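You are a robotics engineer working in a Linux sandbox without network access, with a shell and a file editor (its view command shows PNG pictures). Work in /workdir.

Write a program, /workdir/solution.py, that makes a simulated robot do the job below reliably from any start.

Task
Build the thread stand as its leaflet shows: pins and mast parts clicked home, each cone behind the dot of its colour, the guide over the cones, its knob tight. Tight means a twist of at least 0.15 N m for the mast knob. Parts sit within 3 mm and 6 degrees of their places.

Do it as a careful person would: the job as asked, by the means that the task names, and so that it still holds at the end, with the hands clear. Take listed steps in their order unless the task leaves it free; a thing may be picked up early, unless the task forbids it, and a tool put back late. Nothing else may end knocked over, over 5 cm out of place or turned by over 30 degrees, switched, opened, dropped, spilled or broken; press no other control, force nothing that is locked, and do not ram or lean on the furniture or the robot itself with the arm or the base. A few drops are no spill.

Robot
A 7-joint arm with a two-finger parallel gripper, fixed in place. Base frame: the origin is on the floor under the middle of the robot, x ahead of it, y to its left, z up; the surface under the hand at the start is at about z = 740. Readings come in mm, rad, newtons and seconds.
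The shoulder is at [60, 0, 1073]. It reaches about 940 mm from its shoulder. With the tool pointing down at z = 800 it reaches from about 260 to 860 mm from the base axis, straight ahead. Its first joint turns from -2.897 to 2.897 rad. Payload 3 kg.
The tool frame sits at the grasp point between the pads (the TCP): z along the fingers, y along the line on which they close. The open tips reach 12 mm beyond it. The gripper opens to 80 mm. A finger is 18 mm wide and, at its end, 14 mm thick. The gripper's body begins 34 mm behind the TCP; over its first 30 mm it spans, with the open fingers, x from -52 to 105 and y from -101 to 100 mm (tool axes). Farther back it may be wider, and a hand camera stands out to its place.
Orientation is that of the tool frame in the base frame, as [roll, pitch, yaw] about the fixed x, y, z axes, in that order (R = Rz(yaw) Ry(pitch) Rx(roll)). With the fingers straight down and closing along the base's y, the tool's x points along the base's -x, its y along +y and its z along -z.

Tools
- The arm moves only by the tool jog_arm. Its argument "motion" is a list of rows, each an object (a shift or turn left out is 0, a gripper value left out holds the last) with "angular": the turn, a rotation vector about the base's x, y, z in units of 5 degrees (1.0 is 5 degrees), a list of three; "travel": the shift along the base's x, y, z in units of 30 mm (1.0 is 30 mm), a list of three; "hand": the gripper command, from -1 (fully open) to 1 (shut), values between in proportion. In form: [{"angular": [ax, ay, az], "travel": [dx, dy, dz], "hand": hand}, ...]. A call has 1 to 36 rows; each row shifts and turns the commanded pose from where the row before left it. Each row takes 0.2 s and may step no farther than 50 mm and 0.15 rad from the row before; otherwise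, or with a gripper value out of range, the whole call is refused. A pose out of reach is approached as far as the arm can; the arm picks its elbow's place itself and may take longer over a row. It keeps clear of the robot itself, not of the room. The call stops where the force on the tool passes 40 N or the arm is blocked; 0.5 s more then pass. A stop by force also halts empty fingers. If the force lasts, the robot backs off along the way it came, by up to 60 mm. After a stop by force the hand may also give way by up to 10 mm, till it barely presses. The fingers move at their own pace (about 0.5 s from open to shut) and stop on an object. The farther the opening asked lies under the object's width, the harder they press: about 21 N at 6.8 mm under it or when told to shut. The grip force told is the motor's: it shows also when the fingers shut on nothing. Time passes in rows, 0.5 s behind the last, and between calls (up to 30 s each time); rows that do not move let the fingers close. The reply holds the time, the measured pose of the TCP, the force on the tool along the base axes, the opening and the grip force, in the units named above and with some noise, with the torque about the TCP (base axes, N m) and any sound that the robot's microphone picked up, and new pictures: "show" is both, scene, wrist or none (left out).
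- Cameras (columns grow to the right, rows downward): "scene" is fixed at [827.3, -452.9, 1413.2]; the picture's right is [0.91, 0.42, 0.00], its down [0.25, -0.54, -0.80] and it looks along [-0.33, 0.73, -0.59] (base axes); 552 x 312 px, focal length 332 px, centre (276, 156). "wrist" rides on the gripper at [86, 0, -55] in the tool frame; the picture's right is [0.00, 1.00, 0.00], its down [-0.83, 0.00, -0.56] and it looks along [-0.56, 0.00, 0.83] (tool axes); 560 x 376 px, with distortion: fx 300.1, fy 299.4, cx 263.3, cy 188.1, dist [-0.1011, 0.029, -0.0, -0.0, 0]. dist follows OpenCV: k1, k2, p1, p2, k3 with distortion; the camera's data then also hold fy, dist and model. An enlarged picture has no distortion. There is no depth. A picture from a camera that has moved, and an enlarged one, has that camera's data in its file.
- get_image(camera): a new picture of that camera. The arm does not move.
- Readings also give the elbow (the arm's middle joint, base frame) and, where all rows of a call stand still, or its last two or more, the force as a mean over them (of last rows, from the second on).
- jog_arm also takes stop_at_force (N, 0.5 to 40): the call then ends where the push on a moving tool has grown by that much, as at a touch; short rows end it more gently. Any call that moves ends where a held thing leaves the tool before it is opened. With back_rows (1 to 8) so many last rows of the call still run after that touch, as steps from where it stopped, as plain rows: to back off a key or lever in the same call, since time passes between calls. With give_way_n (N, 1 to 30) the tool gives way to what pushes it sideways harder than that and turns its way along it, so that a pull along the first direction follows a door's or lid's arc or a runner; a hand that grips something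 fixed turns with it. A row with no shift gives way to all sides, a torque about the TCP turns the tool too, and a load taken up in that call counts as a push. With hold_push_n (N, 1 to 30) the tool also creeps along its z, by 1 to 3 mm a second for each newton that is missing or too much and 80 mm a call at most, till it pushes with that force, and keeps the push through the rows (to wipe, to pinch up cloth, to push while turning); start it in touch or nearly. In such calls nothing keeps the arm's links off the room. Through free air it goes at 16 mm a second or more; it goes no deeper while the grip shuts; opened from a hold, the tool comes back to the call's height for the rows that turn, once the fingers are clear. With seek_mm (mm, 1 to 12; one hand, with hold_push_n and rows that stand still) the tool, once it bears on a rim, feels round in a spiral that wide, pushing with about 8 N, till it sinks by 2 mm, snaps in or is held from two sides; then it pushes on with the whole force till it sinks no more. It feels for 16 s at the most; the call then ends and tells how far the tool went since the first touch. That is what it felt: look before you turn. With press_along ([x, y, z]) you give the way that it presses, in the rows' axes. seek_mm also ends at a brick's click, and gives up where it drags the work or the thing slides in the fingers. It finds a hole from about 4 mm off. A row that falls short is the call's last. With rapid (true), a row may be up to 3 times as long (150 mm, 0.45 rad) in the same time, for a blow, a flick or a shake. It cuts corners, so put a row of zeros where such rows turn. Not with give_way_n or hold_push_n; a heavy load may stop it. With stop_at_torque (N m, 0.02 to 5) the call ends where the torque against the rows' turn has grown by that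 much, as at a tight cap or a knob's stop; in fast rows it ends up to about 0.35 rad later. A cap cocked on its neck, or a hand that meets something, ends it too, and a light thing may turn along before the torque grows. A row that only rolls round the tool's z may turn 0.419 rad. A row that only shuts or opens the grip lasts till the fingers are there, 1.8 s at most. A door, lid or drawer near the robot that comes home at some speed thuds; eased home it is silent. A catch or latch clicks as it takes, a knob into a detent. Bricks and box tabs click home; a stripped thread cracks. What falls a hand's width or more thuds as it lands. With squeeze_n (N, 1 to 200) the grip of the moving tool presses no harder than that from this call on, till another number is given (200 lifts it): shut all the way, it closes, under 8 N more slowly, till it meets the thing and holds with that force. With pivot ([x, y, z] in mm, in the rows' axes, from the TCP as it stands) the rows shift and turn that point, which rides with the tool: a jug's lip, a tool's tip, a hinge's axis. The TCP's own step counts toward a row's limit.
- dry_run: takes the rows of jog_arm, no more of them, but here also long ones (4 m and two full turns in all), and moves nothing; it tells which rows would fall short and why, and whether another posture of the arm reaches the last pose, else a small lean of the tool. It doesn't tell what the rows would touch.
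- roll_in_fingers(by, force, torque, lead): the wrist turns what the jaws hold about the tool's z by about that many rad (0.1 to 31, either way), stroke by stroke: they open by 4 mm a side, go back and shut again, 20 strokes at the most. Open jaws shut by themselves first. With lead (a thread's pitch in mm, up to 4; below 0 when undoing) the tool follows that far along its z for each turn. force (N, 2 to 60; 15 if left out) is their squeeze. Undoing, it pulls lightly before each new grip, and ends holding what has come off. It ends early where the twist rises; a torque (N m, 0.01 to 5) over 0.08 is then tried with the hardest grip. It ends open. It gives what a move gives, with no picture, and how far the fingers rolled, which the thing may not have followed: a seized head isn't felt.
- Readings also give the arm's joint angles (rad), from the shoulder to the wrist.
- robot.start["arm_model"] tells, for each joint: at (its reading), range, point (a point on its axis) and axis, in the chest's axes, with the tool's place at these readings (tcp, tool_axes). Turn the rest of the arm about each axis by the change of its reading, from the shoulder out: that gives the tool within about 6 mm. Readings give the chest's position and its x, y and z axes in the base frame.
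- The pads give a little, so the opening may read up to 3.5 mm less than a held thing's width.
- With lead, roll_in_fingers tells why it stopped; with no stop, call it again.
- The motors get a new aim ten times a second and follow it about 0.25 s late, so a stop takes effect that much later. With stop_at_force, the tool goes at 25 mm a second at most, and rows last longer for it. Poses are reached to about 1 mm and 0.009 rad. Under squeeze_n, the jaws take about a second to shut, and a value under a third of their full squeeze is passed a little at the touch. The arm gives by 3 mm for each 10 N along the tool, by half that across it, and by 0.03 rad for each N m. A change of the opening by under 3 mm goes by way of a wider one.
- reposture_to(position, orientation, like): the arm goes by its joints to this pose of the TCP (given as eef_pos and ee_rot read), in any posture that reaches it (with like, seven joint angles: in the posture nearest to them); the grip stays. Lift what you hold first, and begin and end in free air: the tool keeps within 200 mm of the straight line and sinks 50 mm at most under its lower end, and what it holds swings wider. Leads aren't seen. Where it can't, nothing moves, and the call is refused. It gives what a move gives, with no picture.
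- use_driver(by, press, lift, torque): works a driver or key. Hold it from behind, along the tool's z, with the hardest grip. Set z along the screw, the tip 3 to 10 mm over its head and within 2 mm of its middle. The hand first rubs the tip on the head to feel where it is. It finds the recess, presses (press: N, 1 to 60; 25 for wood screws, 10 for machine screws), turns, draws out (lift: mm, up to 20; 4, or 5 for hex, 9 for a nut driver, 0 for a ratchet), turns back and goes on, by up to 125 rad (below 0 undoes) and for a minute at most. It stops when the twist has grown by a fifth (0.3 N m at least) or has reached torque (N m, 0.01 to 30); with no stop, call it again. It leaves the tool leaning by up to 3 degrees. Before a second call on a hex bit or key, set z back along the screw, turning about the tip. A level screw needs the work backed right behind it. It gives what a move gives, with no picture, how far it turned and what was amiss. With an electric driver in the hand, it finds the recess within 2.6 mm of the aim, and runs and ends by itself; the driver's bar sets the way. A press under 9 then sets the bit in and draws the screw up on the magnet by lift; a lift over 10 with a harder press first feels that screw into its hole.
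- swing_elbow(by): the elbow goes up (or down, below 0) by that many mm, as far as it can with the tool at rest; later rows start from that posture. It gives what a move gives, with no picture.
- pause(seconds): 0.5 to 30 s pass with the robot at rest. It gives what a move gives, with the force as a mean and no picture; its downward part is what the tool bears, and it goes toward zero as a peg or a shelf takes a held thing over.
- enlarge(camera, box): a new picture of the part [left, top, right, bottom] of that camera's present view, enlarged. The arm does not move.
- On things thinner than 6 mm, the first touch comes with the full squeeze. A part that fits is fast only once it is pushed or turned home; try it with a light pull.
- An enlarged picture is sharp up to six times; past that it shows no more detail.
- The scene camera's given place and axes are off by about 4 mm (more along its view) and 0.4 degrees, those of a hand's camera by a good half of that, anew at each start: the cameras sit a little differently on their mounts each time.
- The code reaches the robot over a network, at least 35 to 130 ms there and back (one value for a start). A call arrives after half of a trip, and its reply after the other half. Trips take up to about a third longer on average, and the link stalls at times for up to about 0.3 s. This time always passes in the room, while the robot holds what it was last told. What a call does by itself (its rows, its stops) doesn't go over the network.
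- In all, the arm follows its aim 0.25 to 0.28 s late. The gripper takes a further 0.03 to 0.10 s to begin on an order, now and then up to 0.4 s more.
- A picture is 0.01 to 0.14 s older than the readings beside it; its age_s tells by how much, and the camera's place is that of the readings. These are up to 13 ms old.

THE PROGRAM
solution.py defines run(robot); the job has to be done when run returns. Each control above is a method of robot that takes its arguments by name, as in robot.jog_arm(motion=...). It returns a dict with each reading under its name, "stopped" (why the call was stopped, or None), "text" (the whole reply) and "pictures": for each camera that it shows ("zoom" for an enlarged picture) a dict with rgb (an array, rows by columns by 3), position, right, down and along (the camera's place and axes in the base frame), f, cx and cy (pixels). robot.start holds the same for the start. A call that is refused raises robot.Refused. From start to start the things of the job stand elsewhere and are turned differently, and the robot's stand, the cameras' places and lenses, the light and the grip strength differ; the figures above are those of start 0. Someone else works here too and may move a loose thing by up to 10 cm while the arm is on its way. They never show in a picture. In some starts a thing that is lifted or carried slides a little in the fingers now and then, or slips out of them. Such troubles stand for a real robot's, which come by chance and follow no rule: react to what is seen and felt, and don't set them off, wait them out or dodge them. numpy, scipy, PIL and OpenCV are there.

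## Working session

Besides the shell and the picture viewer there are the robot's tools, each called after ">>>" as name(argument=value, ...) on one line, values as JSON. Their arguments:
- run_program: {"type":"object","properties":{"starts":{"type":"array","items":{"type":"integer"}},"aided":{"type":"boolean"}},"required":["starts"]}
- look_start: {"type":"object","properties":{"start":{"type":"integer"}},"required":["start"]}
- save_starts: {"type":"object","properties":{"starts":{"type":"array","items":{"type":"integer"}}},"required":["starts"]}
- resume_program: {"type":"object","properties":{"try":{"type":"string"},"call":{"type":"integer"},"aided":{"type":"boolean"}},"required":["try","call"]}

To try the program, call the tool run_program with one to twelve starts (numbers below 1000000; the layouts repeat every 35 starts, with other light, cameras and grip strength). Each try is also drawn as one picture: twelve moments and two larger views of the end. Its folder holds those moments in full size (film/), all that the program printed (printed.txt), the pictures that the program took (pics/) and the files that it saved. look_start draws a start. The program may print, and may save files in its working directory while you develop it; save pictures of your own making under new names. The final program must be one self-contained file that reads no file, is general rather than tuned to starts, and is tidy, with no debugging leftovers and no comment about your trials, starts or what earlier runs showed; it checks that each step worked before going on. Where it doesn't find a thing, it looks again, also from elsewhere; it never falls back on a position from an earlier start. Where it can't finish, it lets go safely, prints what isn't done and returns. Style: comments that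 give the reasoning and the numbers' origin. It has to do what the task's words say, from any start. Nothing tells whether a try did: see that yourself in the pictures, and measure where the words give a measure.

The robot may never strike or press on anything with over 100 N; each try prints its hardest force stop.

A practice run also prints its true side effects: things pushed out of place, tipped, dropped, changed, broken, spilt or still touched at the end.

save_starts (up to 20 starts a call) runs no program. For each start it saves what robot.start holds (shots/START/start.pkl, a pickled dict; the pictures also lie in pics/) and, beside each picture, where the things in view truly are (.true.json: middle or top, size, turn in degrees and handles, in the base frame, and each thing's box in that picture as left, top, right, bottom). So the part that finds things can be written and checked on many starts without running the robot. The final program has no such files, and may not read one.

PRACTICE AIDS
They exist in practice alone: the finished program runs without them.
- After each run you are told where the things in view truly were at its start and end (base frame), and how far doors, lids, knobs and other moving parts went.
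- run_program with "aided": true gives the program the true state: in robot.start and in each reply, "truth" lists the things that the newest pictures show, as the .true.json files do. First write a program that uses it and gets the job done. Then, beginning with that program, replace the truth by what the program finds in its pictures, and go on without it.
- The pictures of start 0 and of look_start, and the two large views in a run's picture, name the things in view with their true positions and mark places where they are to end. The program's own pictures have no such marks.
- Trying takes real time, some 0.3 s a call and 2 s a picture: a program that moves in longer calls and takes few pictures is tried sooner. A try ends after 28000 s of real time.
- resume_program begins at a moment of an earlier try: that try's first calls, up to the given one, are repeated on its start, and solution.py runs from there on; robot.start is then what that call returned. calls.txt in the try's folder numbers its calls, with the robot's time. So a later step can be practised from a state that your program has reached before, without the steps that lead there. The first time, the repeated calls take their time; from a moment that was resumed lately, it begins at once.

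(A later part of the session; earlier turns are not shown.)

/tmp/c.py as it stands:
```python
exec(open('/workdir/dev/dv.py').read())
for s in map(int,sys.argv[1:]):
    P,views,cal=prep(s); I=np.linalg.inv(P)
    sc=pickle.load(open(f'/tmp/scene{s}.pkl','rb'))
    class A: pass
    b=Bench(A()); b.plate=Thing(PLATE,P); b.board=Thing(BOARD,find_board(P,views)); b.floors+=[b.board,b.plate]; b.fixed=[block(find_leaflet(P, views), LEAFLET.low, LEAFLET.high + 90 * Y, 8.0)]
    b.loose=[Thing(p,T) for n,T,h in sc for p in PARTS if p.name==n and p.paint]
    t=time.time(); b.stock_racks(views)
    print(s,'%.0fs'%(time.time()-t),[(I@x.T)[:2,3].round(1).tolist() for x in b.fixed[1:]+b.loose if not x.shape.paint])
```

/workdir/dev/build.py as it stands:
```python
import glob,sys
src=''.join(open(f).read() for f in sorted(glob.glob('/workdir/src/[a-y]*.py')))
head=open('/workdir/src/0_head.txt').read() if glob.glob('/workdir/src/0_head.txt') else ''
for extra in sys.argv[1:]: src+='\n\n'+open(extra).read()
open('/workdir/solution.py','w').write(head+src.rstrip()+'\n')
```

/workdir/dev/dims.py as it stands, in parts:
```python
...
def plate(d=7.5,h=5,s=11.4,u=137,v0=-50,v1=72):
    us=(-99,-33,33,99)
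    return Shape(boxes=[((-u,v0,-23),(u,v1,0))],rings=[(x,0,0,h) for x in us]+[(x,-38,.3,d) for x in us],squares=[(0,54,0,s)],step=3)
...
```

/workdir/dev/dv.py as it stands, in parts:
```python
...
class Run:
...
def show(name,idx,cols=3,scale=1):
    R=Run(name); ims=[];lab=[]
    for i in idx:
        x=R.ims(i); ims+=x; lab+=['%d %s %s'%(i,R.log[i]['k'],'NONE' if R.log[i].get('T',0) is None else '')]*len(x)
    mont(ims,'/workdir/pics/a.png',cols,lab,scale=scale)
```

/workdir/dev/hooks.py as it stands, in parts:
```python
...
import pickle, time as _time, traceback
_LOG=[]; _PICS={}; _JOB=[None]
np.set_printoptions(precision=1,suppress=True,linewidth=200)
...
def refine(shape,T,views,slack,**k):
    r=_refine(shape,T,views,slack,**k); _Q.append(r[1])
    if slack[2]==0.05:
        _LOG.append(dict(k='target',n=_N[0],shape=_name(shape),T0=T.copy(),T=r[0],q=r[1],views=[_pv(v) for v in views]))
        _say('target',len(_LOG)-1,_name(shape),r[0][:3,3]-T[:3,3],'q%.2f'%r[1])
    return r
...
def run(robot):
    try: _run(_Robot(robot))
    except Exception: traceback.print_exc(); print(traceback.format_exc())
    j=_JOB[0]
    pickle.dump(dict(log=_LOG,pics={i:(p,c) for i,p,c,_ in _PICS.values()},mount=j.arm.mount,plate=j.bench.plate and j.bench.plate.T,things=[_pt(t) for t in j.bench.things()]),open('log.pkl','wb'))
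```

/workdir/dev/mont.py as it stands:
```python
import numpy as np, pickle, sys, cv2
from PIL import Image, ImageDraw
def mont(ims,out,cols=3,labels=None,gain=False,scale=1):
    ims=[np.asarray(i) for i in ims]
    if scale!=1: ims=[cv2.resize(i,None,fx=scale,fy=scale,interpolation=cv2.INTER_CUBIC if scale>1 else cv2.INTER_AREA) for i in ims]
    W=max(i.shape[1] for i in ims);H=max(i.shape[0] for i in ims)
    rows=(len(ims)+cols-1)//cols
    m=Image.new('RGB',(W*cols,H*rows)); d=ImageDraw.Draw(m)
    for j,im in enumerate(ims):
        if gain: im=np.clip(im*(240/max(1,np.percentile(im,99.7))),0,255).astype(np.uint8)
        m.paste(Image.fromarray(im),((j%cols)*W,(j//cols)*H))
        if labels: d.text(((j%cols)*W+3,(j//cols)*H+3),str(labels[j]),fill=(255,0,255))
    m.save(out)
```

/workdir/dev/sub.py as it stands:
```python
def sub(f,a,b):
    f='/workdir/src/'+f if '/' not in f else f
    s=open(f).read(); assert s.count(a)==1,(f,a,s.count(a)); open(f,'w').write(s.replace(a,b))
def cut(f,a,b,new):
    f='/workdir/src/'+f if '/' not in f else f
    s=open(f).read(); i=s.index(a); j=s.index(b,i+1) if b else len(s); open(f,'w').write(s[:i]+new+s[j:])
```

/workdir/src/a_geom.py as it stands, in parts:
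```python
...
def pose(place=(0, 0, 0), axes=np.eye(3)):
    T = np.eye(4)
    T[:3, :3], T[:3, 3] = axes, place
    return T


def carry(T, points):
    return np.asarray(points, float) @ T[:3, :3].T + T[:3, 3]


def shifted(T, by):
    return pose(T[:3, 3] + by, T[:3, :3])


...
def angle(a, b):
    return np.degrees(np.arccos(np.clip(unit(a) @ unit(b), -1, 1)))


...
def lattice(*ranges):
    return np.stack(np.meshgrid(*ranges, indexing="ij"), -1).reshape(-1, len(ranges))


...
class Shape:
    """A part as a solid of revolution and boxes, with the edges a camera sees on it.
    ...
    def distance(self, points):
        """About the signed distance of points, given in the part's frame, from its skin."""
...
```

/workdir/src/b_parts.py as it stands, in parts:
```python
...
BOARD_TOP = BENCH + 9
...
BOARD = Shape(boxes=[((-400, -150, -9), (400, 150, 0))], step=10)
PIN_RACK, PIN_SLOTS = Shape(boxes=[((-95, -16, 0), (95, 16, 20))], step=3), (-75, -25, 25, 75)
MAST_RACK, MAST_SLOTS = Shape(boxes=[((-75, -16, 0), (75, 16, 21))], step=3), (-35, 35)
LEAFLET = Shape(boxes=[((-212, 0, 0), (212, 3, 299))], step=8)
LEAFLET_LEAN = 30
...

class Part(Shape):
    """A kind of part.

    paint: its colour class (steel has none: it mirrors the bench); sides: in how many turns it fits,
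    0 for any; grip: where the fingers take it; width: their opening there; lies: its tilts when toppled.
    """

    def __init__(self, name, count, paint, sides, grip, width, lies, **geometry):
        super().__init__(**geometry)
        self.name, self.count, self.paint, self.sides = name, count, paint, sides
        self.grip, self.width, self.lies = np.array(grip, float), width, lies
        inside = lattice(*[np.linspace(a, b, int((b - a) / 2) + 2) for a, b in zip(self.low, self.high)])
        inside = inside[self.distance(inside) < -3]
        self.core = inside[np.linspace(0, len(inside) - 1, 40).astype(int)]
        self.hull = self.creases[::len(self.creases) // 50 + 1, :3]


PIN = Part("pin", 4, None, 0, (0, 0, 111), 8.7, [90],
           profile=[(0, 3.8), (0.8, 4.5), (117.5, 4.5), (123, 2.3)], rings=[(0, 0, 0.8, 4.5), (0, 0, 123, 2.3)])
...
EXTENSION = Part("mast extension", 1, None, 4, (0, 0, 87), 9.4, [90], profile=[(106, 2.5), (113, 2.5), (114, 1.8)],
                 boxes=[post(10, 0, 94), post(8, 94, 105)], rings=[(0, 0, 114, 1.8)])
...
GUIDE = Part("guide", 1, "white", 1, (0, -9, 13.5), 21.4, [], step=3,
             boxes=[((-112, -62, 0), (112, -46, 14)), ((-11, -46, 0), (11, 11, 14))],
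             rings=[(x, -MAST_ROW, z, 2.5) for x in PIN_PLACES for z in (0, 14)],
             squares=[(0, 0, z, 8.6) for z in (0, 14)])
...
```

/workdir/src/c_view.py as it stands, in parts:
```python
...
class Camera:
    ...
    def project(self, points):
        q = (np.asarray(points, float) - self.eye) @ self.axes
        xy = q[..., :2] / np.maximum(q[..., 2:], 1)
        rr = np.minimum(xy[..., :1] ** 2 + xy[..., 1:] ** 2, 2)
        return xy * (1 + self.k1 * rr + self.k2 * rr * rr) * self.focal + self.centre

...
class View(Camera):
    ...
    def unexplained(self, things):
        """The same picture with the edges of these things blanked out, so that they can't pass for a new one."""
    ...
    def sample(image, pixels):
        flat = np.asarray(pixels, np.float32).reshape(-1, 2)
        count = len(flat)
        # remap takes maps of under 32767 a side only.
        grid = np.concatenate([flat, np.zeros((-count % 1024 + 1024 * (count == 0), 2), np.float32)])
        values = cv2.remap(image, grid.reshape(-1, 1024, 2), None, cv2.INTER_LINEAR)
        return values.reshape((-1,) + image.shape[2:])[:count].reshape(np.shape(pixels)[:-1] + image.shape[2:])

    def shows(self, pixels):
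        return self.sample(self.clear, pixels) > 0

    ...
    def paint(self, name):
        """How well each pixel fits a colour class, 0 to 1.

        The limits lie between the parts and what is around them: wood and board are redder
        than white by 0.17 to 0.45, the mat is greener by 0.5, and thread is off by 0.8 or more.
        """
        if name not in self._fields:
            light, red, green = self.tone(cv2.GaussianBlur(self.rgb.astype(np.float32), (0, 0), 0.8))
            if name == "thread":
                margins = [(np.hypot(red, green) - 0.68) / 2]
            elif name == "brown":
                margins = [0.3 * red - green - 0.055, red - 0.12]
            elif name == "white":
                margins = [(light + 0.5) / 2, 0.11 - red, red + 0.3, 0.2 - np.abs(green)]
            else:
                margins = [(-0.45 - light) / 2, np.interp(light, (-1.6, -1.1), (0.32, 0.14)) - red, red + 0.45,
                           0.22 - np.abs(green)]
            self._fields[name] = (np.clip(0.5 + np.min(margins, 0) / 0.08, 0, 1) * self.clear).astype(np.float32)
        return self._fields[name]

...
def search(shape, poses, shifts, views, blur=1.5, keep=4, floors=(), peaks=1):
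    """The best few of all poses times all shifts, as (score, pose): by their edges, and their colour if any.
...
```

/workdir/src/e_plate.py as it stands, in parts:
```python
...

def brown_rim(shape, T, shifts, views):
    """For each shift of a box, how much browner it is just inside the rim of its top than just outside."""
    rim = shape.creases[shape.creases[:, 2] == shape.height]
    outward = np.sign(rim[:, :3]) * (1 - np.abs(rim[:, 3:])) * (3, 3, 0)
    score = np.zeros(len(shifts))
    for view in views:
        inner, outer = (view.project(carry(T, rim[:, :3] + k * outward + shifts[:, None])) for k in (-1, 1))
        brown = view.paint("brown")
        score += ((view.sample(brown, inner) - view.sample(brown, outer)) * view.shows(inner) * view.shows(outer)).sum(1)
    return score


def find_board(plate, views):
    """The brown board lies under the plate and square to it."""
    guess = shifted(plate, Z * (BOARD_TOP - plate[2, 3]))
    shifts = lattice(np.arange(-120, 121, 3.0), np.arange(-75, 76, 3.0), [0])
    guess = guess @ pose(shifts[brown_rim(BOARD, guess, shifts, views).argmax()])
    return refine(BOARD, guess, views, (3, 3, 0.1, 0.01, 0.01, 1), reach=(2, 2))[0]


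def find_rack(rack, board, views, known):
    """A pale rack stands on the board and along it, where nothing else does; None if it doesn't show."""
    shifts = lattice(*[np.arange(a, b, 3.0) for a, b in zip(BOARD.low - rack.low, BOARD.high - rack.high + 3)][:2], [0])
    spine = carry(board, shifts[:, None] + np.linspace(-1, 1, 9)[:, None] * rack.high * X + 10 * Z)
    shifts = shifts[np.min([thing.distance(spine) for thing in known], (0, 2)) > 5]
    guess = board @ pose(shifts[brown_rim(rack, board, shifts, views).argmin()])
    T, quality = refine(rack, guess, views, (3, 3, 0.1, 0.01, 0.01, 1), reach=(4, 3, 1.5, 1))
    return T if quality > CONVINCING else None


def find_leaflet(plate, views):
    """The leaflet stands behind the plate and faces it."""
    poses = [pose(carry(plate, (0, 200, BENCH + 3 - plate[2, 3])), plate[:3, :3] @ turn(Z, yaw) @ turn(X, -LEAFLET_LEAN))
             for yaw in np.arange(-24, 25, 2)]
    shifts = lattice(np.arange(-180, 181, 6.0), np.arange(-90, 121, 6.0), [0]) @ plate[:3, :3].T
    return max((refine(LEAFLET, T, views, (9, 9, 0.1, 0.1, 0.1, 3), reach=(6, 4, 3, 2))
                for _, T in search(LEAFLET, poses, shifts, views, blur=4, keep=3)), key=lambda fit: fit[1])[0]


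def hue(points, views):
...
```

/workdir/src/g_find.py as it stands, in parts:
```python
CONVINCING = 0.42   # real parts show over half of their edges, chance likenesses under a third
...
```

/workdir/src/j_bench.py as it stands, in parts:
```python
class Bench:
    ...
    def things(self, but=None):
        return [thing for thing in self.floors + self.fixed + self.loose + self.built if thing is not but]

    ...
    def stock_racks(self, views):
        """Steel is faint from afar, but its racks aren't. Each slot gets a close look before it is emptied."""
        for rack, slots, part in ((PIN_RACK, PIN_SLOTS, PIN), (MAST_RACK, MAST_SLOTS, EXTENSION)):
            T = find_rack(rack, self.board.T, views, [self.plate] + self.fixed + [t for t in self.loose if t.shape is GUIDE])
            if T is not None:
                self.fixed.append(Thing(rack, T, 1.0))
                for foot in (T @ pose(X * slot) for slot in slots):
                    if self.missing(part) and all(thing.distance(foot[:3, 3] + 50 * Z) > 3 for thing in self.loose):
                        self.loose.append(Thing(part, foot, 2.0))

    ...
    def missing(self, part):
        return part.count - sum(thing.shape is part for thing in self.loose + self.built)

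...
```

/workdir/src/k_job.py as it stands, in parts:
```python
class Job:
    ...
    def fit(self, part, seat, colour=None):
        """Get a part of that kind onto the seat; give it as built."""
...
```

```bash
cd /workdir; cat >> /tmp/c.py <<'E'
    shifts = lattice(*[np.arange(a, b, 3.0) for a, b in zip(BOARD.low - PIN_RACK.low, BOARD.high - PIN_RACK.high + 3)][:2], [0])
    sc=brown_rim(PIN_RACK,b.board.T,shifts,views)
    for k in range(4):
        i=sc.argmin(); T,q=refine(PIN_RACK,b.board.T@pose(shifts[i]),views,(3, 3, 0.1, 0.01, 0.01, 1), reach=(4, 3, 1.5, 1)); print('  ',sc[i].round(),(I@b.board.T@pose(shifts[i]))[:2,3],(I@T)[:2,3],round(q,2)); sc[np.linalg.norm(shifts-shifts[i],axis=1)<8]=0
    t=time.time()
    for v,T in search(PIN_RACK,[b.board.T],shifts,[v.unexplained(b.things()[1:4]+b.loose[:15]) for v in views],peaks=4): print('   e',round(v,2),(I@T)[:2,3],time.time()-t)
E
export OMP_NUM_THREADS=1; python3 /tmp/c.py 10 11 2
```

```text
10 3s [[275.1, 10.3], [310.1, 10.4]]
   -345.0 [-49.02  63.12] [-48.17  61.51] 0.17
   -326.0 [ 47.06 -35.8 ] [ 46.9  -32.89] 0.37
   -316.0 [-40.02  63.13] [-43.06  61.37] 0.19
   -310.0 [-31.02  63.13] [-30.51  61.99] 0.15
   e 0.39 [274.78  75.12] 0.8582243919372559
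   e 0.34 [270.54  75.12] 0.8584713935852051
   e 0.34 [287.51  75.11] 0.8585269451141357
   e 0.34 [262.05  75.12] 0.8585689067840576
11 3s [[275.1, 10.0], [310.1, 9.8]]
   -434.0 [ 43.96 -36.04] [ 45.15 -33.29] 0.32
   -406.0 [-46.04 -36.  ] [-45.92 -33.11] 0.34
   -406.0 [46.99 59.96] [45.23 59.86] 0.19
   -384.0 [ 34.96 -36.03] [ 35.75 -33.28] 0.29
   e 0.26 [-135.23 -212.87] 0.8141326904296875
   e 0.26 [-132.23 -212.88] 0.8143970966339111
   e 0.25 [-129.23 -212.88] 0.8144550323486328
   e 0.25 [-126.23 -212.88] 0.8144936561584473
2 3s [[272.4, 74.9], [275.1, 10.0], [197.4, 74.9], [247.4, 74.9], [297.4, 74.9], [347.4, 74.9], [310.1, 10.0]]
   -381.0 [-46.34  60.52] [-46.04  60.09] 0.25
   -338.0 [-55.34  60.51] [-57.3   60.08] 0.24
   -337.0 [-37.34  60.52] [-40.    60.09] 0.23
   -333.0 [-28.34  60.52] [-27.9   60.07] 0.23
   e 0.44 [274.38  75.52] 0.8452661037445068
   e 0.43 [278.62  75.52] 0.8455734252929688
   e 0.42 [270.14  75.52] 0.8456394672393799
   e 0.41 [282.86  75.52] 0.8456833362579346
```

```bash
cd /workdir; python3 - <<'E'
exec(open('dev/sub.py').read())
cut('e_plate.py','def brown_rim(','def find_leaflet(','''def find_board(plate, views):
    """The board lies under the plate and square to it, where brown inside its rim meets wood outside."""
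    guess = shifted(plate, Z * (BOARD_TOP - plate[2, 3]))
    rim = BOARD.creases[BOARD.creases[:, 2] == 0]
    outward = np.sign(rim[:, :3]) * (1 - np.abs(rim[:, 3:])) * (3, 3, 0)
    shifts = lattice(np.arange(-120, 121, 3.0), np.arange(-75, 76, 3.0), [0])
    score = np.zeros(len(shifts))
    for view in views:
        inner, outer = (view.project(carry(guess, rim[:, :3] + k * outward + shifts[:, None])) for k in (-1, 1))
        brown = view.paint("brown")
        score += ((view.sample(brown, inner) - view.sample(brown, outer)) * view.shows(inner) * view.shows(outer)).sum(1)
    return refine(BOARD, guess @ pose(shifts[score.argmax()]), views, (3, 3, 0.1, 0.01, 0.01, 1), reach=(2, 2))[0]


def find_rack(rack, board, views, known):
    """A pale rack stands on the board and along it, where nothing else does; None if it doesn't show."""
    places = lattice(*[np.arange(a, b, 2.5) for a, b in zip(BOARD.low - rack.low, BOARD.high - rack.high)][:2], [0])
    shifts = places @ board[:3, :3].T
    cores = carry(board, rack.core) + shifts[:, None]
    shifts = shifts[np.min([thing.distance(cores) for thing in known], (0, 2)) > 5]
    T, quality = max((refine(rack, guess, views, (3, 3, 0.1, 0.01, 0.01, 1), reach=(4, 3, 1.5, 1))
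                      for _, guess in search(rack, [board], shifts, views, keep=8, peaks=8)),
                     key=lambda fit: fit[1], default=(None, 0))
    return T if quality > CONVINCING else None


''')
sub('b_parts.py','''PIN_RACK, PIN_SLOTS = Shape(boxes=[((-95, -16, 0), (95, 16, 20))], step=3), (-75, -25, 25, 75)
MAST_RACK, MAST_SLOTS = Shape(boxes=[((-75, -16, 0), (75, 16, 21))], step=3), (-35, 35)
''','')
sub('b_parts.py','''class Part(Shape):''','''class Rack(Shape):
    """A wooden block with slots along it that parts stand in."""

    paint = "wood"

    def __init__(self, length, slots):
        super().__init__(boxes=[((-length / 2, -16, 0), (length / 2, 16, 20.5))], step=3)
        self.slots = slots
        self.core = lattice(np.linspace(4 - length / 2, length / 2 - 4, 12), (-11, 11), [20])


PIN_RACK, MAST_RACK = Rack(190, (-75, -25, 25, 75)), Rack(150, (-35, 35))


class Part(Shape):''')
sub('c_view.py','''            elif name == "white":''','''            elif name == "wood":
                margins = [0.055 - 0.3 * red + green, red - 0.12, (light + 0.7) / 2]
            elif name == "white":''')
sub('j_bench.py','for rack, slots, part in ((PIN_RACK, PIN_SLOTS, PIN), (MAST_RACK, MAST_SLOTS, EXTENSION)):','for rack, part in ((PIN_RACK, PIN), (MAST_RACK, EXTENSION)):')
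sub('j_bench.py','for slot in slots)','for slot in rack.slots)')
sub('j_bench.py','[self.plate] + self.fixed + [t for t in self.loose if t.shape is GUIDE])','[self.plate] + self.fixed)')
s=open('/tmp/c.py').read(); s=s[:s.index('    shifts = lattice')]
s=s.replace("for s in map","_r=refine\ndef refine(sh,*a,**k):\n    r=_r(sh,*a,**k)\n    if sh.paint: Q.append(round(100*r[1]))\n    return r\nQ=[]\nfor s in map").replace("if not x.shape.paint])","if x.shape.paint=='wood'],Q,b.missing(PIN),b.missing(EXTENSION)); Q.clear()")
open('/tmp/c.py','w').write(s)
E
export OMP_NUM_THREADS=1; (python3 /tmp/c.py 15 2 4 5 7 9 > /tmp/o1 2>&1 & python3 /tmp/c.py 10 17 11 13 16 19 >/tmp/o2 2>&1; wait); cat /tmp/o1 /tmp/o2
```

```text
15 3s [[275.1, 75.0], [275.0, 10.6]] [56, 56, 46, 45, 45, 46, 45, 46, 65, 53, 50, 49, 48, 47, 46, 65] 0 0
2 3s [[275.0, 74.8], [275.2, 10.0]] [64, 64, 54, 64, 64, 53, 52, 52, 70, 70, 57, 70, 70, 56, 57, 53] 0 0
4 3s [[274.9, 74.8], [275.1, 9.9]] [62, 62, 62, 56, 62, 54, 53, 54, 68, 68, 68, 68, 53, 68, 51, 68] 0 0
5 3s [[275.1, 74.5], [275.0, 9.9]] [65, 65, 65, 65, 57, 55, 57, 56, 66, 66, 52, 66, 52, 53, 50, 52] 0 0
7 3s [[275.1, 74.8], [275.0, 10.0]] [53, 53, 53, 43, 46, 44, 43, 43, 61, 61, 61, 49, 49, 47, 47, 47] 0 0
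9 3s [[275.2, 74.8], [275.3, 9.6]] [78, 78, 68, 66, 66, 64, 67, 65, 67, 67, 52, 53, 51, 53, 54, 67] 0 0
10 3s [[275.0, 74.9], [275.2, 10.6]] [58, 58, 50, 47, 47, 48, 47, 49, 58, 58, 46, 42, 45, 44, 41, 58] 0 0
17 3s [[274.9, 75.1], [275.2, 10.6]] [58, 47, 58, 58, 46, 42, 45, 42, 59, 59, 47, 43, 45, 44, 43, 40] 0 0
11 3s [[274.9, 73.7], [275.2, 10.0]] [42, 42, 33, 33, 42, 42, 31, 42, 59, 60, 59, 45, 44, 59, 46, 42] 0 0
13 3s [[275.3, 74.6], [275.3, 9.4]] [73, 73, 73, 64, 59, 59, 62, 73, 59, 59, 44, 44, 42, 59, 44, 44] 0 0
16 3s [[275.0, 74.9], [275.3, 9.8]] [63, 55, 54, 53, 56, 52, 53, 62, 64, 64, 53, 64, 63, 51, 52, 52] 0 0
19 2s [[275.2, 74.7], [275.5, 9.5]] [69, 70, 60, 69, 57, 57, 57, 56, 57, 57, 45, 57, 43, 51, 43, 57] 0 0
```

```bash
cd /workdir; python3 - <<'E'
exec(open('dev/sub.py').read())
sub('e_plate.py','''    return T if quality > CONVINCING else None


def find_leaflet''','''    return T if quality > 0.3 else None


def find_leaflet''')
sub('dev/hooks.py','_LOG=[]; ','''_print=print; _TR=[]
def print(*a):
    if not _TR: _TR.append(open('trace.txt','w'))
    _print(*a,file=_TR[0],flush=True)
    if not str(a[0]).startswith(('  [','==')): _print(str(a[0])[:70],*a[1:])
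_LOG=[]; ''')
sub('dev/hooks.py',"except Exception: traceback.print_exc(); print(traceback.format_exc())","except Exception: print('CRASH',traceback.format_exc())")
E
python3 dev/build.py dev/hooks.py; python3 -c "import solution"
```

```text
(no output)
```

>>> run_program(starts=[1,4,5,7,9])

```text
start 1: the program ran to its end; ended at 782 s after 570 calls; force stops 0; side effects: none; picture: runs/013_start1/film.png
truly, at the start (base frame, mm): cone holder middle [633.0, 60.0, 766.0], turned -55.0 degrees; yellow thread cone middle [342.0, 424.0, 786.0], turned -45.0 degrees; spool cap middle [493.0, 466.0, 752.0], turned 96.0 degrees; cone holder middle [767.0, -60.0, 764.0], turned -65.0 degrees; green thread cone middle [339.0, 548.0, 786.0], turned -45.0 degrees; spool cap middle [245.0, 405.0, 755.0], turned 10.0 degrees; cone holder middle [546.0, 24.0, 766.0], turned -160.0 degrees; red thread cone middle [402.0, 484.0, 786.0], turned -45.0 degrees; spool cap middle [448.0, 683.0, 746.0], turned -115.0 degrees; cone holder middle [625.0, -89.0, 766.0], turned -81.0 degrees; blue thread cone middle [254.0, 487.0, 786.0], turned -54.0 degrees; spool cap middle [152.0, 474.0, 753.0], turned 70.0 degrees; thread guide middle [423.0, 151.0, 756.0], turned 169.0 degrees; spool pin middle [719.0, 186.0, 810.0], turned -45.0 degrees; spool pin middle [754.0, 151.0, 810.0], turned -45.0 degrees; spool pin middle [790.0, 115.0, 810.0], turned -45.0 degrees
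truly, at the end (base frame, mm): yellow thread cone middle [453.0, 344.0, 814.0], turned -64.0 degrees; spool cap middle [494.0, 467.0, 752.0], turned 96.0 degrees; green thread cone middle [501.0, 299.0, 814.0], turned -70.0 degrees; spool cap middle [454.0, 344.0, 858.0], turned -11.0 degrees; cone holder middle [454.0, 345.0, 790.0], turned -115.0 degrees; red thread cone middle [547.0, 251.0, 814.0], turned -57.0 degrees; spool cap middle [448.0, 683.0, 746.0], turned -115.0 degrees; cone holder middle [501.0, 298.0, 790.0], turned -29.0 degrees; blue thread cone middle [593.0, 205.0, 814.0], turned -95.0 degrees; spool cap middle [151.0, 474.0, 753.0], turned 70.0 degrees; thread guide middle [423.0, 151.0, 756.0], turned 169.0 degrees; black mast middle [701.0, 112.0, 819.0], turned -45.0 degrees; mast extension middle [751.0, 62.0, 806.0], turned -45.0 degrees; mast knob middle [325.0, 327.0, 757.0], turned -24.0 degrees
pin: it stands on the rim
cap: the fingers met something at the cap
cap: no free way
cap: no free way
cap: no free way
cap: no free way
cap: no free way
cap: no free way
cap: no free way
Not done: the cap could not be seated

start 4: the program ran to its end; ended at 353 s after 261 calls; force stops 0; side effects: cone pin is still touched; picture: runs/013_start4/film.png
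truly, at the start (base frame, mm): cone holder middle [897.0, -9.0, 757.0], turned -132.0 degrees; yellow thread cone middle [307.0, 389.0, 786.0], turned -45.0 degrees; spool cap middle [374.0, 551.0, 746.0], turned 145.0 degrees; cone holder middle [884.0, 201.0, 757.0], turned 129.0 degrees; green thread cone middle [303.0, 513.0, 786.0], turned -45.0 degrees; spool cap middle [500.0, 394.0, 751.0], turned 169.0 degrees; cone holder middle [596.0, -160.0, 763.0], turned 36.0 degrees; red thread cone middle [384.0, 439.0, 786.0], turned 156.0 degrees; spool cap middle [197.0, 361.0, 755.0], turned -62.0 degrees; cone holder middle [754.0, -30.0, 766.0], turned -41.0 degrees; blue thread cone middle [243.0, 453.0, 786.0], turned -45.0 degrees; thread guide middle [397.0, 147.0, 756.0], turned -45.0 degrees; spool pin middle [684.0, 151.0, 810.0], turned -45.0 degrees; spool pin middle [719.0, 115.0, 810.0], turned -45.0 degrees; spool pin middle [754.0, 80.0, 810.0], turned -45.0 degrees; spool pin middle [790.0, 45.0, 810.0], turned -45.0 degrees
truly, at the end (base frame, mm): cone holder middle [897.0, -9.0, 757.0], turned -132.0 degrees; yellow thread cone middle [307.0, 389.0, 786.0], turned -45.0 degrees; spool cap middle [374.0, 551.0, 746.0], turned 145.0 degrees; cone holder middle [884.0, 201.0, 757.0], turned 129.0 degrees; green thread cone middle [303.0, 513.0, 786.0], turned -45.0 degrees; spool cap middle [500.0, 394.0, 751.0], turned 169.0 degrees; cone holder middle [596.0, -160.0, 763.0], turned 36.0 degrees; red thread cone middle [384.0, 439.0, 786.0], turned 156.0 degrees; spool cap middle [197.0, 361.0, 755.0], turned -62.0 degrees; cone holder middle [754.0, -30.0, 766.0], turned -41.0 degrees; blue thread cone middle [243.0, 453.0, 786.0],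 turned -45.0 degrees; spool cap middle [85.0, 357.0, 751.0], turned -9.0 degrees; thread guide middle [397.0, 147.0, 756.0], turned -45.0 degrees; spool pin middle [419.0, 309.0, 816.0], turned -18.0 degrees; spool pin middle [466.0, 262.0, 816.0], turned -27.0 degrees; spool pin middle [517.0, 213.0, 861.0], turned -19.0 degrees
pin: it stands on the rim
pin: it stands on the rim
pin: it didn't click
pin: it didn't click
pin: it didn't click
pin: it didn't click
pin: it didn't click
Not done: the pin could not be seated

start 5: the program ran to its end; ended at 1107 s after 844 calls; force stops 0; side effects: none; picture: runs/013_start5/film.png
truly, at the start (base frame, mm): cone holder middle [803.0, -130.0, 757.0], turned 110.0 degrees; yellow thread cone middle [307.0, 389.0, 786.0], turned -45.0 degrees; cone holder middle [628.0, 27.0, 766.0], turned -157.0 degrees; green thread cone middle [317.0, 499.0, 786.0], turned 16.0 degrees; spool cap middle [477.0, 448.0, 746.0], turned -42.0 degrees; cone holder middle [697.0, -60.0, 766.0], turned 22.0 degrees; red thread cone middle [367.0, 449.0, 786.0], turned -45.0 degrees; spool cap middle [166.0, 435.0, 755.0], turned -70.0 degrees; cone holder middle [496.0, 21.0, 766.0], turned -7.0 degrees; blue thread cone middle [243.0, 453.0, 786.0], turned -45.0 degrees; spool cap middle [358.0, 71.0, 746.0], turned -77.0 degrees; thread guide middle [397.0, 147.0, 756.0], turned -45.0 degrees; spool pin middle [684.0, 151.0, 810.0], turned -45.0 degrees; spool pin middle [719.0, 115.0, 810.0], turned -45.0 degrees; spool pin middle [754.0, 80.0, 810.0], turned -45.0 degrees; spool pin middle [790.0, 45.0, 810.0], turned -45.0 degrees
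truly, at the end (base frame, mm): cone holder middle [560.0, 169.0, 790.0], turned 147.0 degrees; yellow thread cone middle [418.0, 309.0, 814.0], turned -78.0 degrees; spool cap middle [513.0, 215.0, 858.0], turned -152.0 degrees; cone holder middle [466.0, 262.0, 790.0], turned -158.0 degrees; green thread cone middle [467.0, 262.0, 814.0], turned 0.0 degrees; spool cap middle [560.0, 170.0, 858.0], turned -65.0 degrees; cone holder middle [513.0, 215.0, 790.0], turned 57.0 degrees; red thread cone middle [512.0, 215.0, 814.0], turned -77.0 degrees; spool cap middle [466.0, 262.0, 858.0], turned -130.0 degrees; cone holder middle [419.0, 309.0, 790.0], turned 31.0 degrees; blue thread cone middle [560.0, 168.0, 814.0], turned -94.0 degrees; spool cap middle [419.0, 308.0, 858.0], turned -72.0 degrees; thread guide middle [509.0, 259.0, 969.0], turned -45.0 degrees; spool pin middle [419.0, 309.0, 817.0], turned -15.0 degrees; spool pin middle [466.0, 262.0, 816.0], turned -60.0 degrees; spool pin middle [513.0, 216.0, 817.0], turned -30.0 degrees
cone holder: the cone holder is not where it was
cone: stopped in row 7: the held thing left the tool; the commanded po
cone: stopped in row 7: the held thing left the tool; the commanded po
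knob: it missed its stud
knob: it doesn't get tight
knob: no knob found that can be taken
knob: no knob found that can be taken
knob: no knob found that can be taken
knob: no knob found that can be taken
knob: no knob found that can be taken
Not done: the knob could not be seated

start 7: the program ran to its end; ended at 922 s after 739 calls; force stops 0; side effects: cone cap is still touched; picture: runs/013_start7/film.png
truly, at the start (base frame, mm): cone holder middle [728.0, 89.0, 766.0], turned -165.0 degrees; yellow thread cone middle [307.0, 530.0, 786.0], turned -45.0 degrees; spool cap middle [38.0, 546.0, 746.0], turned 175.0 degrees; cone holder middle [592.0, -5.0, 765.0], turned -173.0 degrees; green thread cone middle [303.0, 654.0, 786.0], turned -45.0 degrees; spool cap middle [489.0, 541.0, 752.0], turned 102.0 degrees; cone holder middle [530.0, 77.0, 766.0], turned -91.0 degrees; red thread cone middle [367.0, 591.0, 786.0], turned -45.0 degrees; spool cap middle [141.0, 540.0, 755.0], turned -116.0 degrees; cone holder middle [695.0, 350.0, 762.0], turned -47.0 degrees; blue thread cone middle [230.0, 582.0, 786.0], turned -85.0 degrees; spool cap middle [218.0, 749.0, 746.0], turned -118.0 degrees; thread guide middle [397.0, 288.0, 756.0], turned -45.0 degrees; spool pin middle [684.0, 292.0, 810.0], turned -45.0 degrees; spool pin middle [719.0, 257.0, 810.0], turned -45.0 degrees; spool pin middle [754.0, 221.0, 810.0], turned -45.0 degrees
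truly, at the end (base frame, mm): cone holder middle [545.0, 307.0, 790.0], turned -120.0 degrees; yellow thread cone middle [440.0, 384.0, 814.0], turned -37.0 degrees; spool cap middle [491.0, 344.0, 858.0], turned 129.0 degrees; cone holder middle [491.0, 345.0, 790.0], turned -118.0 degrees; green thread cone middle [491.0, 343.0, 814.0], turned -57.0 degrees; spool cap middle [545.0, 308.0, 858.0], turned 108.0 degrees; cone holder middle [438.0, 384.0, 790.0], turned -38.0 degrees; red thread cone middle [546.0, 306.0, 814.0], turned -60.0 degrees; spool cap middle [437.0, 384.0, 858.0], turned 180.0 degrees; cone holder middle [598.0, 267.0, 790.0], turned -37.0 degrees; blue thread cone middle [598.0, 267.0, 814.0], turned -125.0 degrees; spool cap middle [560.0, 310.0, 919.0], turned -167.0 degrees; thread guide middle [402.0, 282.0, 756.0], turned -45.0 degrees; spool pin middle [545.0, 307.0, 816.0], turned -23.0 degrees; spool pin middle [598.0, 268.0, 817.0], turned -23.0 degrees; black mast middle [671.0, 211.0, 819.0], turned -45.0 degrees
cone holder: the fingers missed the cone holder
cone holder: the cone holder is not where it was
cap: it doesn't go over its pin
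cap: it doesn't go over its pin
cap: it doesn't go over its pin
cap: it doesn't go over its pin
cap: it doesn't go over its pin
cap: it doesn't go over its pin
cap: it doesn't go over its pin
Not done: the cap could not be seated

start 9: the program ran to its end; ended at 1453 s after 846 calls; force stops 0; side effects: none; picture: runs/013_start9/film.png
truly, at the start (base frame, mm): cone holder middle [444.0, 52.0, 766.0], turned -44.0 degrees; yellow thread cone middle [283.0, 431.0, 786.0], turned -42.0 degrees; spool cap middle [158.0, 251.0, 746.0], turned -175.0 degrees; cone holder middle [727.0, 217.0, 757.0], turned -18.0 degrees; green thread cone middle [278.0, 557.0, 786.0], turned -7.0 degrees; spool cap middle [185.0, 578.0, 753.0], turned -80.0 degrees; cone holder middle [598.0, -27.0, 766.0], turned -104.0 degrees; red thread cone middle [332.0, 484.0, 786.0], turned -45.0 degrees; spool cap middle [243.0, 632.0, 753.0], turned 99.0 degrees; cone holder middle [621.0, -120.0, 766.0], turned 31.0 degrees; blue thread cone middle [216.0, 500.0, 786.0], turned -9.0 degrees; spool cap middle [106.0, 485.0, 755.0], turned -82.0 degrees; thread guide middle [362.0, 182.0, 756.0], turned -45.0 degrees; spool pin middle [648.0, 186.0, 810.0], turned -45.0 degrees; spool pin middle [684.0, 151.0, 810.0], turned -45.0 degrees; spool pin middle [719.0, 115.0, 810.0], turned -45.0 degrees
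truly, at the end (base frame, mm): cone holder middle [384.0, 345.0, 790.0], turned 0.0 degrees; yellow thread cone middle [283.0, 431.0, 786.0], turned -42.0 degrees; spool cap middle [158.0, 251.0, 746.0], turned -175.0 degrees; cone holder middle [477.0, 251.0, 790.0], turned -4.0 degrees; green thread cone middle [278.0, 557.0, 786.0], turned -7.0 degrees; cone holder middle [384.0, 345.0, 824.0], turned -104.0 degrees; red thread cone middle [332.0, 484.0, 786.0], turned -45.0 degrees; cone holder middle [431.0, 298.0, 790.0], turned 89.0 degrees; blue thread cone middle [216.0, 500.0, 786.0], turned -9.0 degrees; spool cap middle [106.0, 485.0, 755.0], turned -82.0 degrees; thread guide middle [362.0, 182.0, 756.0], turned -45.0 degrees; spool pin middle [431.0, 298.0, 817.0], turned -44.0 degrees; spool pin middle [477.0, 251.0, 817.0], turned -30.0 degrees; spool pin middle [525.0, 204.0, 817.0], turned -30.0 degrees; black mast middle [631.0, 112.0, 819.0], turned -45.0 degrees; mast extension middle [680.0, 62.0, 806.0], turned -45.0 degrees
cone holder: it doesn't show in its place
cone holder: no cone holder found that can be taken
cone holder: no cone holder found that can be taken
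cone holder: no cone holder found that can be taken
cone holder: no cone holder found that can be taken
cone holder: no cone holder found that can be taken
cone holder: no cone holder found that can be taken
cone holder: no cone holder found that can be taken
Not done: the cone holder could not be seated
```

```bash
cd /workdir; t(){ grep -a -n -m1 "$2" runs/013_start$1/trace.txt | cut -d: -f1; }; n=$(t 1 'met something'); sed -n "$((n-9)),$((n+8))p" runs/013_start1/trace.txt | cut -c1-220; echo ------; n=$(t 4 'on the rim'); sed -n "$((n-16)),$((n+40))p" runs/013_start4/trace.txt | cut -c1-170
```

```text
  [478 674s] locate 137 CONE 1 q0.83 [98.  -0.6  5.1] d [-1.  -0.1  0.9] tilt 0.4
== cap None cpu 117
  [478 674s] plan 138 cap roll -25 tilt 2 pitch 0 open 44 0.2s
  [481 680s] locate 139 CAP 1 q0.75 [-290.  -105.9  -24.2] d [-0.  -0.2 -0.6] tilt 1.7
  [481 680s] plan 140 cap roll 47 tilt 2 pitch 0 open 44 0.2s
  [484 683s] locate 141 CAP 1 q0.72 [-290.3 -105.3  -25.1] d [ 0.2  0.7 -0.9] tilt 1.2
  [484 683s] locate 142 CAP 2 q0.70 [-290.3 -105.6  -24.8] d [-0.2 -0.2  0.3] tilt 1.3
  [484 683s] plan 143 cap roll 52 tilt 1 pitch 0 open 44 0.2s
  [487 685s] ! jog_arm stopped in row 5: the force on the tool changed by as much as was asked; the commanded pose now lies on the row's line, as far along as the tool got  at [243.9 403.  761.8] F [ 0.4 -0.7  0.2] w 44.
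cap: the fingers met something at the cap
  [491 693s] plan 144 cap roll 82 tilt 1 pitch 0 open 44 0.2s
  [494 697s] locate 145 CAP 1 q0.75 [-289.9 -106.1  -23.9] d [-0.  -0.7  0.9] tilt 2.1
  [494 697s] plan 146 cap roll -3 tilt 2 pitch 0 open 44 0.2s
  [497 700s] locate 147 CAP 1 q0.73 [-290.3 -104.7  -25.4] d [ 0.7  1.2 -1.5] tilt 1.0
  [497 700s] locate 148 CAP 2 q0.76 [-289.9 -105.8  -24. ] d [-0.5 -1.   1.4] tilt 1.1
  [497 700s] plan 149 cap roll 0 tilt 1 pitch 0 open 44 0.2s
  [511 716s] held 150 [71. 69. 70.] foot [-0.9 -0.9 13.8] d [-0.8 -1.  -0.1] turn 0.5 w31.4
  [517 722s] held 151 [71. 71. 72.] foot [-1.3 -0.4 14.2] d [-0.4  0.5  0.4] turn 0.2 w31.4
------
  [113 158s] ! jog_arm None heard: snap at [465.9 262.7 865.9] F [-1.3 -0.3 13.4] w 8.6
  [113 161s] press 14 {} snap foot [-32.6   1.6 -17.6] F [-1.3 -0.3 13.4] 
  [117 165s] locate 29 PIN 1 q0.75 [-32.5   2.7 -17.5] d [ 2.3  1.5 -0.2] tilt 0.5
== pin None cpu 45
  [117 165s] plan 30 pin roll -7 tilt 0 pitch 0 open 23 0.2s
  [120 170s] locate 31 PIN 1 q0.80 [299.6  76.3 -23.6] d [0.1 0.8 0. ] tilt 0.2
  [120 170s] plan 32 pin roll 128 tilt 0 pitch 0 open 23 0.2s
  [123 173s] locate 33 PIN 1 q0.82 [298.6  75.7 -23.7] d [-1.1  0.3 -0.1] tilt 0.4
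  [123 173s] locate 34 PIN 2 q0.83 [300.6  75.7 -22.7] d [ 1.4 -1.4  1. ] tilt 0.0
  [123 173s] plan 35 pin roll 131 tilt 0 pitch 0 open 23 0.2s
  [131 182s] held 36 [83. 67. 82.] foot [ -2.1   0.6 111.2] d [-1.   0.5  1. ] turn 0.4 w8.6
  [137 187s] held 37 [73. 82. 82.] foot [ -8.4   0.3 113. ] d [-6.3 -0.3  1.8] turn 1.4 w8.6
  [137 187s] target 38 PLATE [0.5 0.3 0. ] q0.75
  [141 190s] held 39 [82. 78. 78.] foot [ -7.8   0.5 112.9] d [ 0.7  0.2 -0.1] turn 0.3 w8.6
  [141 190s] target 40 PLATE [ 0.1 -0.  -0. ] q0.58
  [151 202s] press 4 {}  foot [32.2 -0.4 -0.6] F [-0.6  0.1  3.3] 
pin: it stands on the rim
  [157 206s] held 41 [81. 77. 80.] foot [ -7.8   0.6 112.6] d [-0.   0.1 -0.3] turn 0.1 w8.6
  [157 206s] target 42 PLATE [-0.2 -0.  -0. ] q0.66
  [161 208s] held 43 [82. 78. 79.] foot [ -7.1   0.7 112.9] d [0.7 0.  0.3] turn 0.4 w8.6
  [161 208s] target 44 PLATE [0.2 0.1 0. ] q0.60
  [164 214s] press 4 {}  foot [33.4  0.3 -0.7] F [ 0.2 -0.1  3. ] 
  [165 231s] press 8 {'rows': 36, 'seek_mm': 4}  foot [33.5  0.7 -2.4] F [ 1.2 -0.3  6.9] 
pin: it stands on the rim
  [171 235s] held 45 [76. 77. 81.] foot [ -7.2   0.1 113.4] d [-0.1 -0.6  0.5] turn 0.3 w8.6
  [171 235s] target 46 PLATE [-0.1 -0.1 -0. ] q0.65
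  [175 237s] held 47 [77. 78. 78.] foot [ -7.4   0.3 114. ] d [-0.2  0.2  0.6] turn 0.1 w8.6
  [175 237s] target 48 PLATE [ 0.1  0.  -0. ] q0.71
  [178 242s] press 4 {}  foot [33.3  0.  -3.7] F [ 0.  -0.5  3.1] 
  [179 260s] press 8 {'rows': 36, 'seek_mm': 4}  foot [31.7  0.8 -5.2] F [0.3 0.2 7. ] 
  [180 262s] press 14 {}  foot [32.3  1.5 -5.4] F [-1.3 -0.5 12.2] 
  [181 265s] press 20 {}  foot [32.9  2.3 -5.8] F [-1.5 -1.4 20.5] 
pin: it didn't click
  [187 269s] held 49 [78. 48. 38.] foot [ -6.9   1.2 114.4] d [0.5 0.9 0.4] turn 0.5 w8.6
  [187 269s] target 50 PLATE [-0.2  0.1  0. ] q0.73
  [191 272s] held 51 [80. 69. 70.] foot [ -6.9   0.9 115.1] d [ 0.1 -0.3  0.7] turn 0.1 w8.6
  [191 272s] target 52 PLATE [ 0.3 -0.   0. ] q0.74
  [201 283s] press 4 {}  foot [33.5  0.2 -6.6] F [-1.1 -0.1  5.3] 
  [202 286s] press 14 {}  foot [34.4  1.4 -6.8] F [-1.7 -1.1 12.2] 
  [203 289s] press 20 {}  foot [34.1  1.9 -7.2] F [-0.6 -1.2 19.4] 
pin: it didn't click
  [211 295s] held 53 [77. 46. 41.] foot [ -8.    1.1 115.2] d [-1.1  0.1  0.1] turn 0.5 w8.6
  [211 295s] target 54 PLATE [-0.2  0.   0. ] q0.73
  [215 297s] held 55 [78. 72. 77.] foot [ -7.7   0.6 115.3] d [ 0.2 -0.5  0.1] turn 0.1 w8.6
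  [215 297s] target 56 PLATE [0.4 0.2 0. ] q0.75
  [225 309s] press 4 {}  foot [33.1 -0.5 -7. ] F [-0.6 -1.3  4.1] 
  [226 312s] press 14 {}  foot [33.7  0.5 -7.1] F [-2.6 -0.8 13.3] 
  [227 314s] press 20 {}  foot [34.2  1.  -7.4] F [-0.5 -1.  16.8] 
pin: it didn't click
  [233 319s] held 57 [77. 44. 50.] foot [ -8.8   1.  115.1] d [-1.1  0.4 -0.1] turn 0.5 w8.6
  [233 319s] target 58 PLATE [-0.4 -0.1  0. ] q0.72
  [239 323s] held 59 [78. 79. 73.] foot [ -8.8   0.8 115.1] d [ 0.  -0.3 -0.1] turn 0.1 w8.6
  [239 323s] target 60 PLATE [0.  0.2 0. ] q0.74
  [242 328s] press 4 {}  foot [33.   0.5 -7.4] F [-1.6 -0.6  4.5] 
  [243 331s] press 14 {}  foot [33.9  1.3 -7.6] F [-0.2  0.  11.7] 
  [244 333s] press 20 {}  foot [33.8  1.9 -7.7] F [-1.  -0.5 19.3] 
pin: it didn't click
```

```bash
cd /workdir; cat > /tmp/c.py <<'E'
exec(open('/workdir/dev/dv.py').read())
R=Run('013_start4')
ims=R.ims(36)+R.ims(37)+R.ims(39)+R.ims(59)[:1]
mont(ims,'/workdir/pics/a.png',3,['36','37','37','39','39','59'],scale=1)
for i in (36,37,39,59): e=R.log[i]; print(e['T'][:3,3],e['T'][:3,2],carry(e['T'],PIN.grip),e['tool'][:3,2])
E
export OMP_NUM_THREADS=1; python3 /tmp/c.py; ls runs/013_start4/ runs/013_start4/film; ls runs/013_start4/pics | tail -4
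```

```text
[ -2.12   0.6  111.21] [ 0.02  0.   -1.  ] [-0.39  0.83  0.22] [ 0.01 -0.01 -1.  ]
[ -8.45   0.33 113.  ] [ 0.04  0.   -1.  ] [-4.06  0.61  2.09] [ 0.01 -0.01 -1.  ]
[ -7.78   0.49 112.87] [ 0.03  0.   -1.  ] [-4.01  0.69  1.94] [ 0.03 -0.02 -1.  ]
[ -8.79   0.75 115.08] [ 0.04 -0.   -1.  ] [-4.89  0.63  4.15] [ 0.02 -0.02 -1.  ]
runs/013_start4/:
calls.txt
film
film.png
log.pkl
pics
printed.txt
solution.py
trace.txt

runs/013_start4/film:
00_0s.png
01_19s.png
02_39s.png
03_86s.png
04_104s.png
05_124s.png
06_146s.png
07_172s.png
08_202s.png
09_259s.png
10_304s.png
11_353s.png
285_zoom.json
285_zoom.png
286_zoom.json
286_zoom.png
```

View /workdir/pics/a.png

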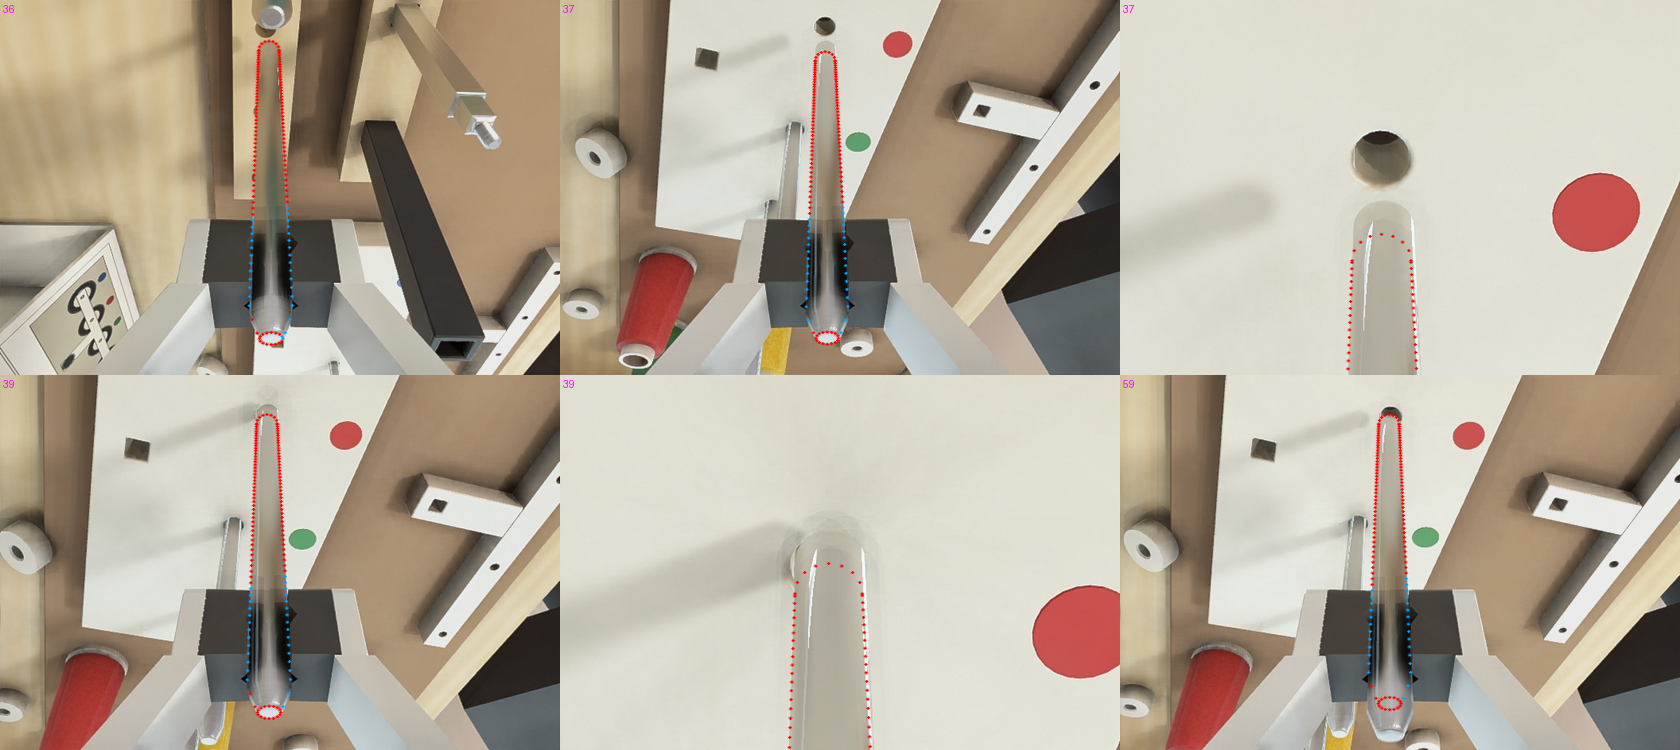

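```bash
cd /workdir; cat > /tmp/h.py <<'E'
exec(open('/workdir/dev/dv.py').read())
for d in sorted(glob.glob('/workdir/runs/'+sys.argv[1])):
    name=d.split('/')[-1]; R=Run(name); n=0
    for i,e in enumerate(R.log):
        if e['k']!='held': continue
        n+=1; sh=globals()[e['shape']]
        if e['T'] is None: print(name,i,e['shape'],'NONE',np.round(e['q'][1:],2)); continue
        dg=carry(e['T'],sh.grip)-carry(e['T0'],sh.grip); df=e['T'][:3,3]-e['T0'][:3,3]; a=angle(e['T'][:3,2],e['T0'][:3,2])
        if np.linalg.norm(dg)>2 or np.linalg.norm(df)>2.5 or a>3: print(name,i,e['shape'],'grip',dg.round(1),'foot',df.round(1),'turn %.1f'%a,np.round(e['q'][1:],2))
    print(name,n)
E
export OMP_NUM_THREADS=1; python3 /tmp/h.py '01[23]_*'
```

```text
012_start1 58 PIN grip [0.7 0.3 0.6] foot [ 3.5 -0.2  0.6] turn 1.5 [0.75 0.76 0.79]
012_start1 14
012_start2 12
012_start7 19 PIN grip [ 0.6 -0.4 -0.3] foot [ 4.6 -0.5 -0.3] turn 2.1 [0.73 0.53 0.65]
012_start7 32 PIN grip [1.  0.3 2.6] foot [-0.3  0.5  2.6] turn 0.6 [0.76 0.84 0.85]
012_start7 11
013_start1 32
013_start4 37 PIN grip [-3.7 -0.2  1.9] foot [-6.3 -0.3  1.8] turn 1.4 [0.73 0.82 0.82]
013_start4 21
013_start5 237 KNOB grip [-3.2 -0.2  4. ] foot [-10.7  -0.3   1.8] turn 32.4 [0.13 0.4  0.4 ]
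013_start5 238 KNOB grip [-3.  -0.5 -1.5] foot [ 5.5 -0.5  0.7] turn 36.5 [0.44 0.39 0.74]
013_start5 52
013_start7 140 CONE grip [ 0.6 -0.9  5.9] foot [ 0.4 -0.4  5.9] turn 0.5 [0.54 0.87 0.62]
013_start7 42
013_start9 20
```

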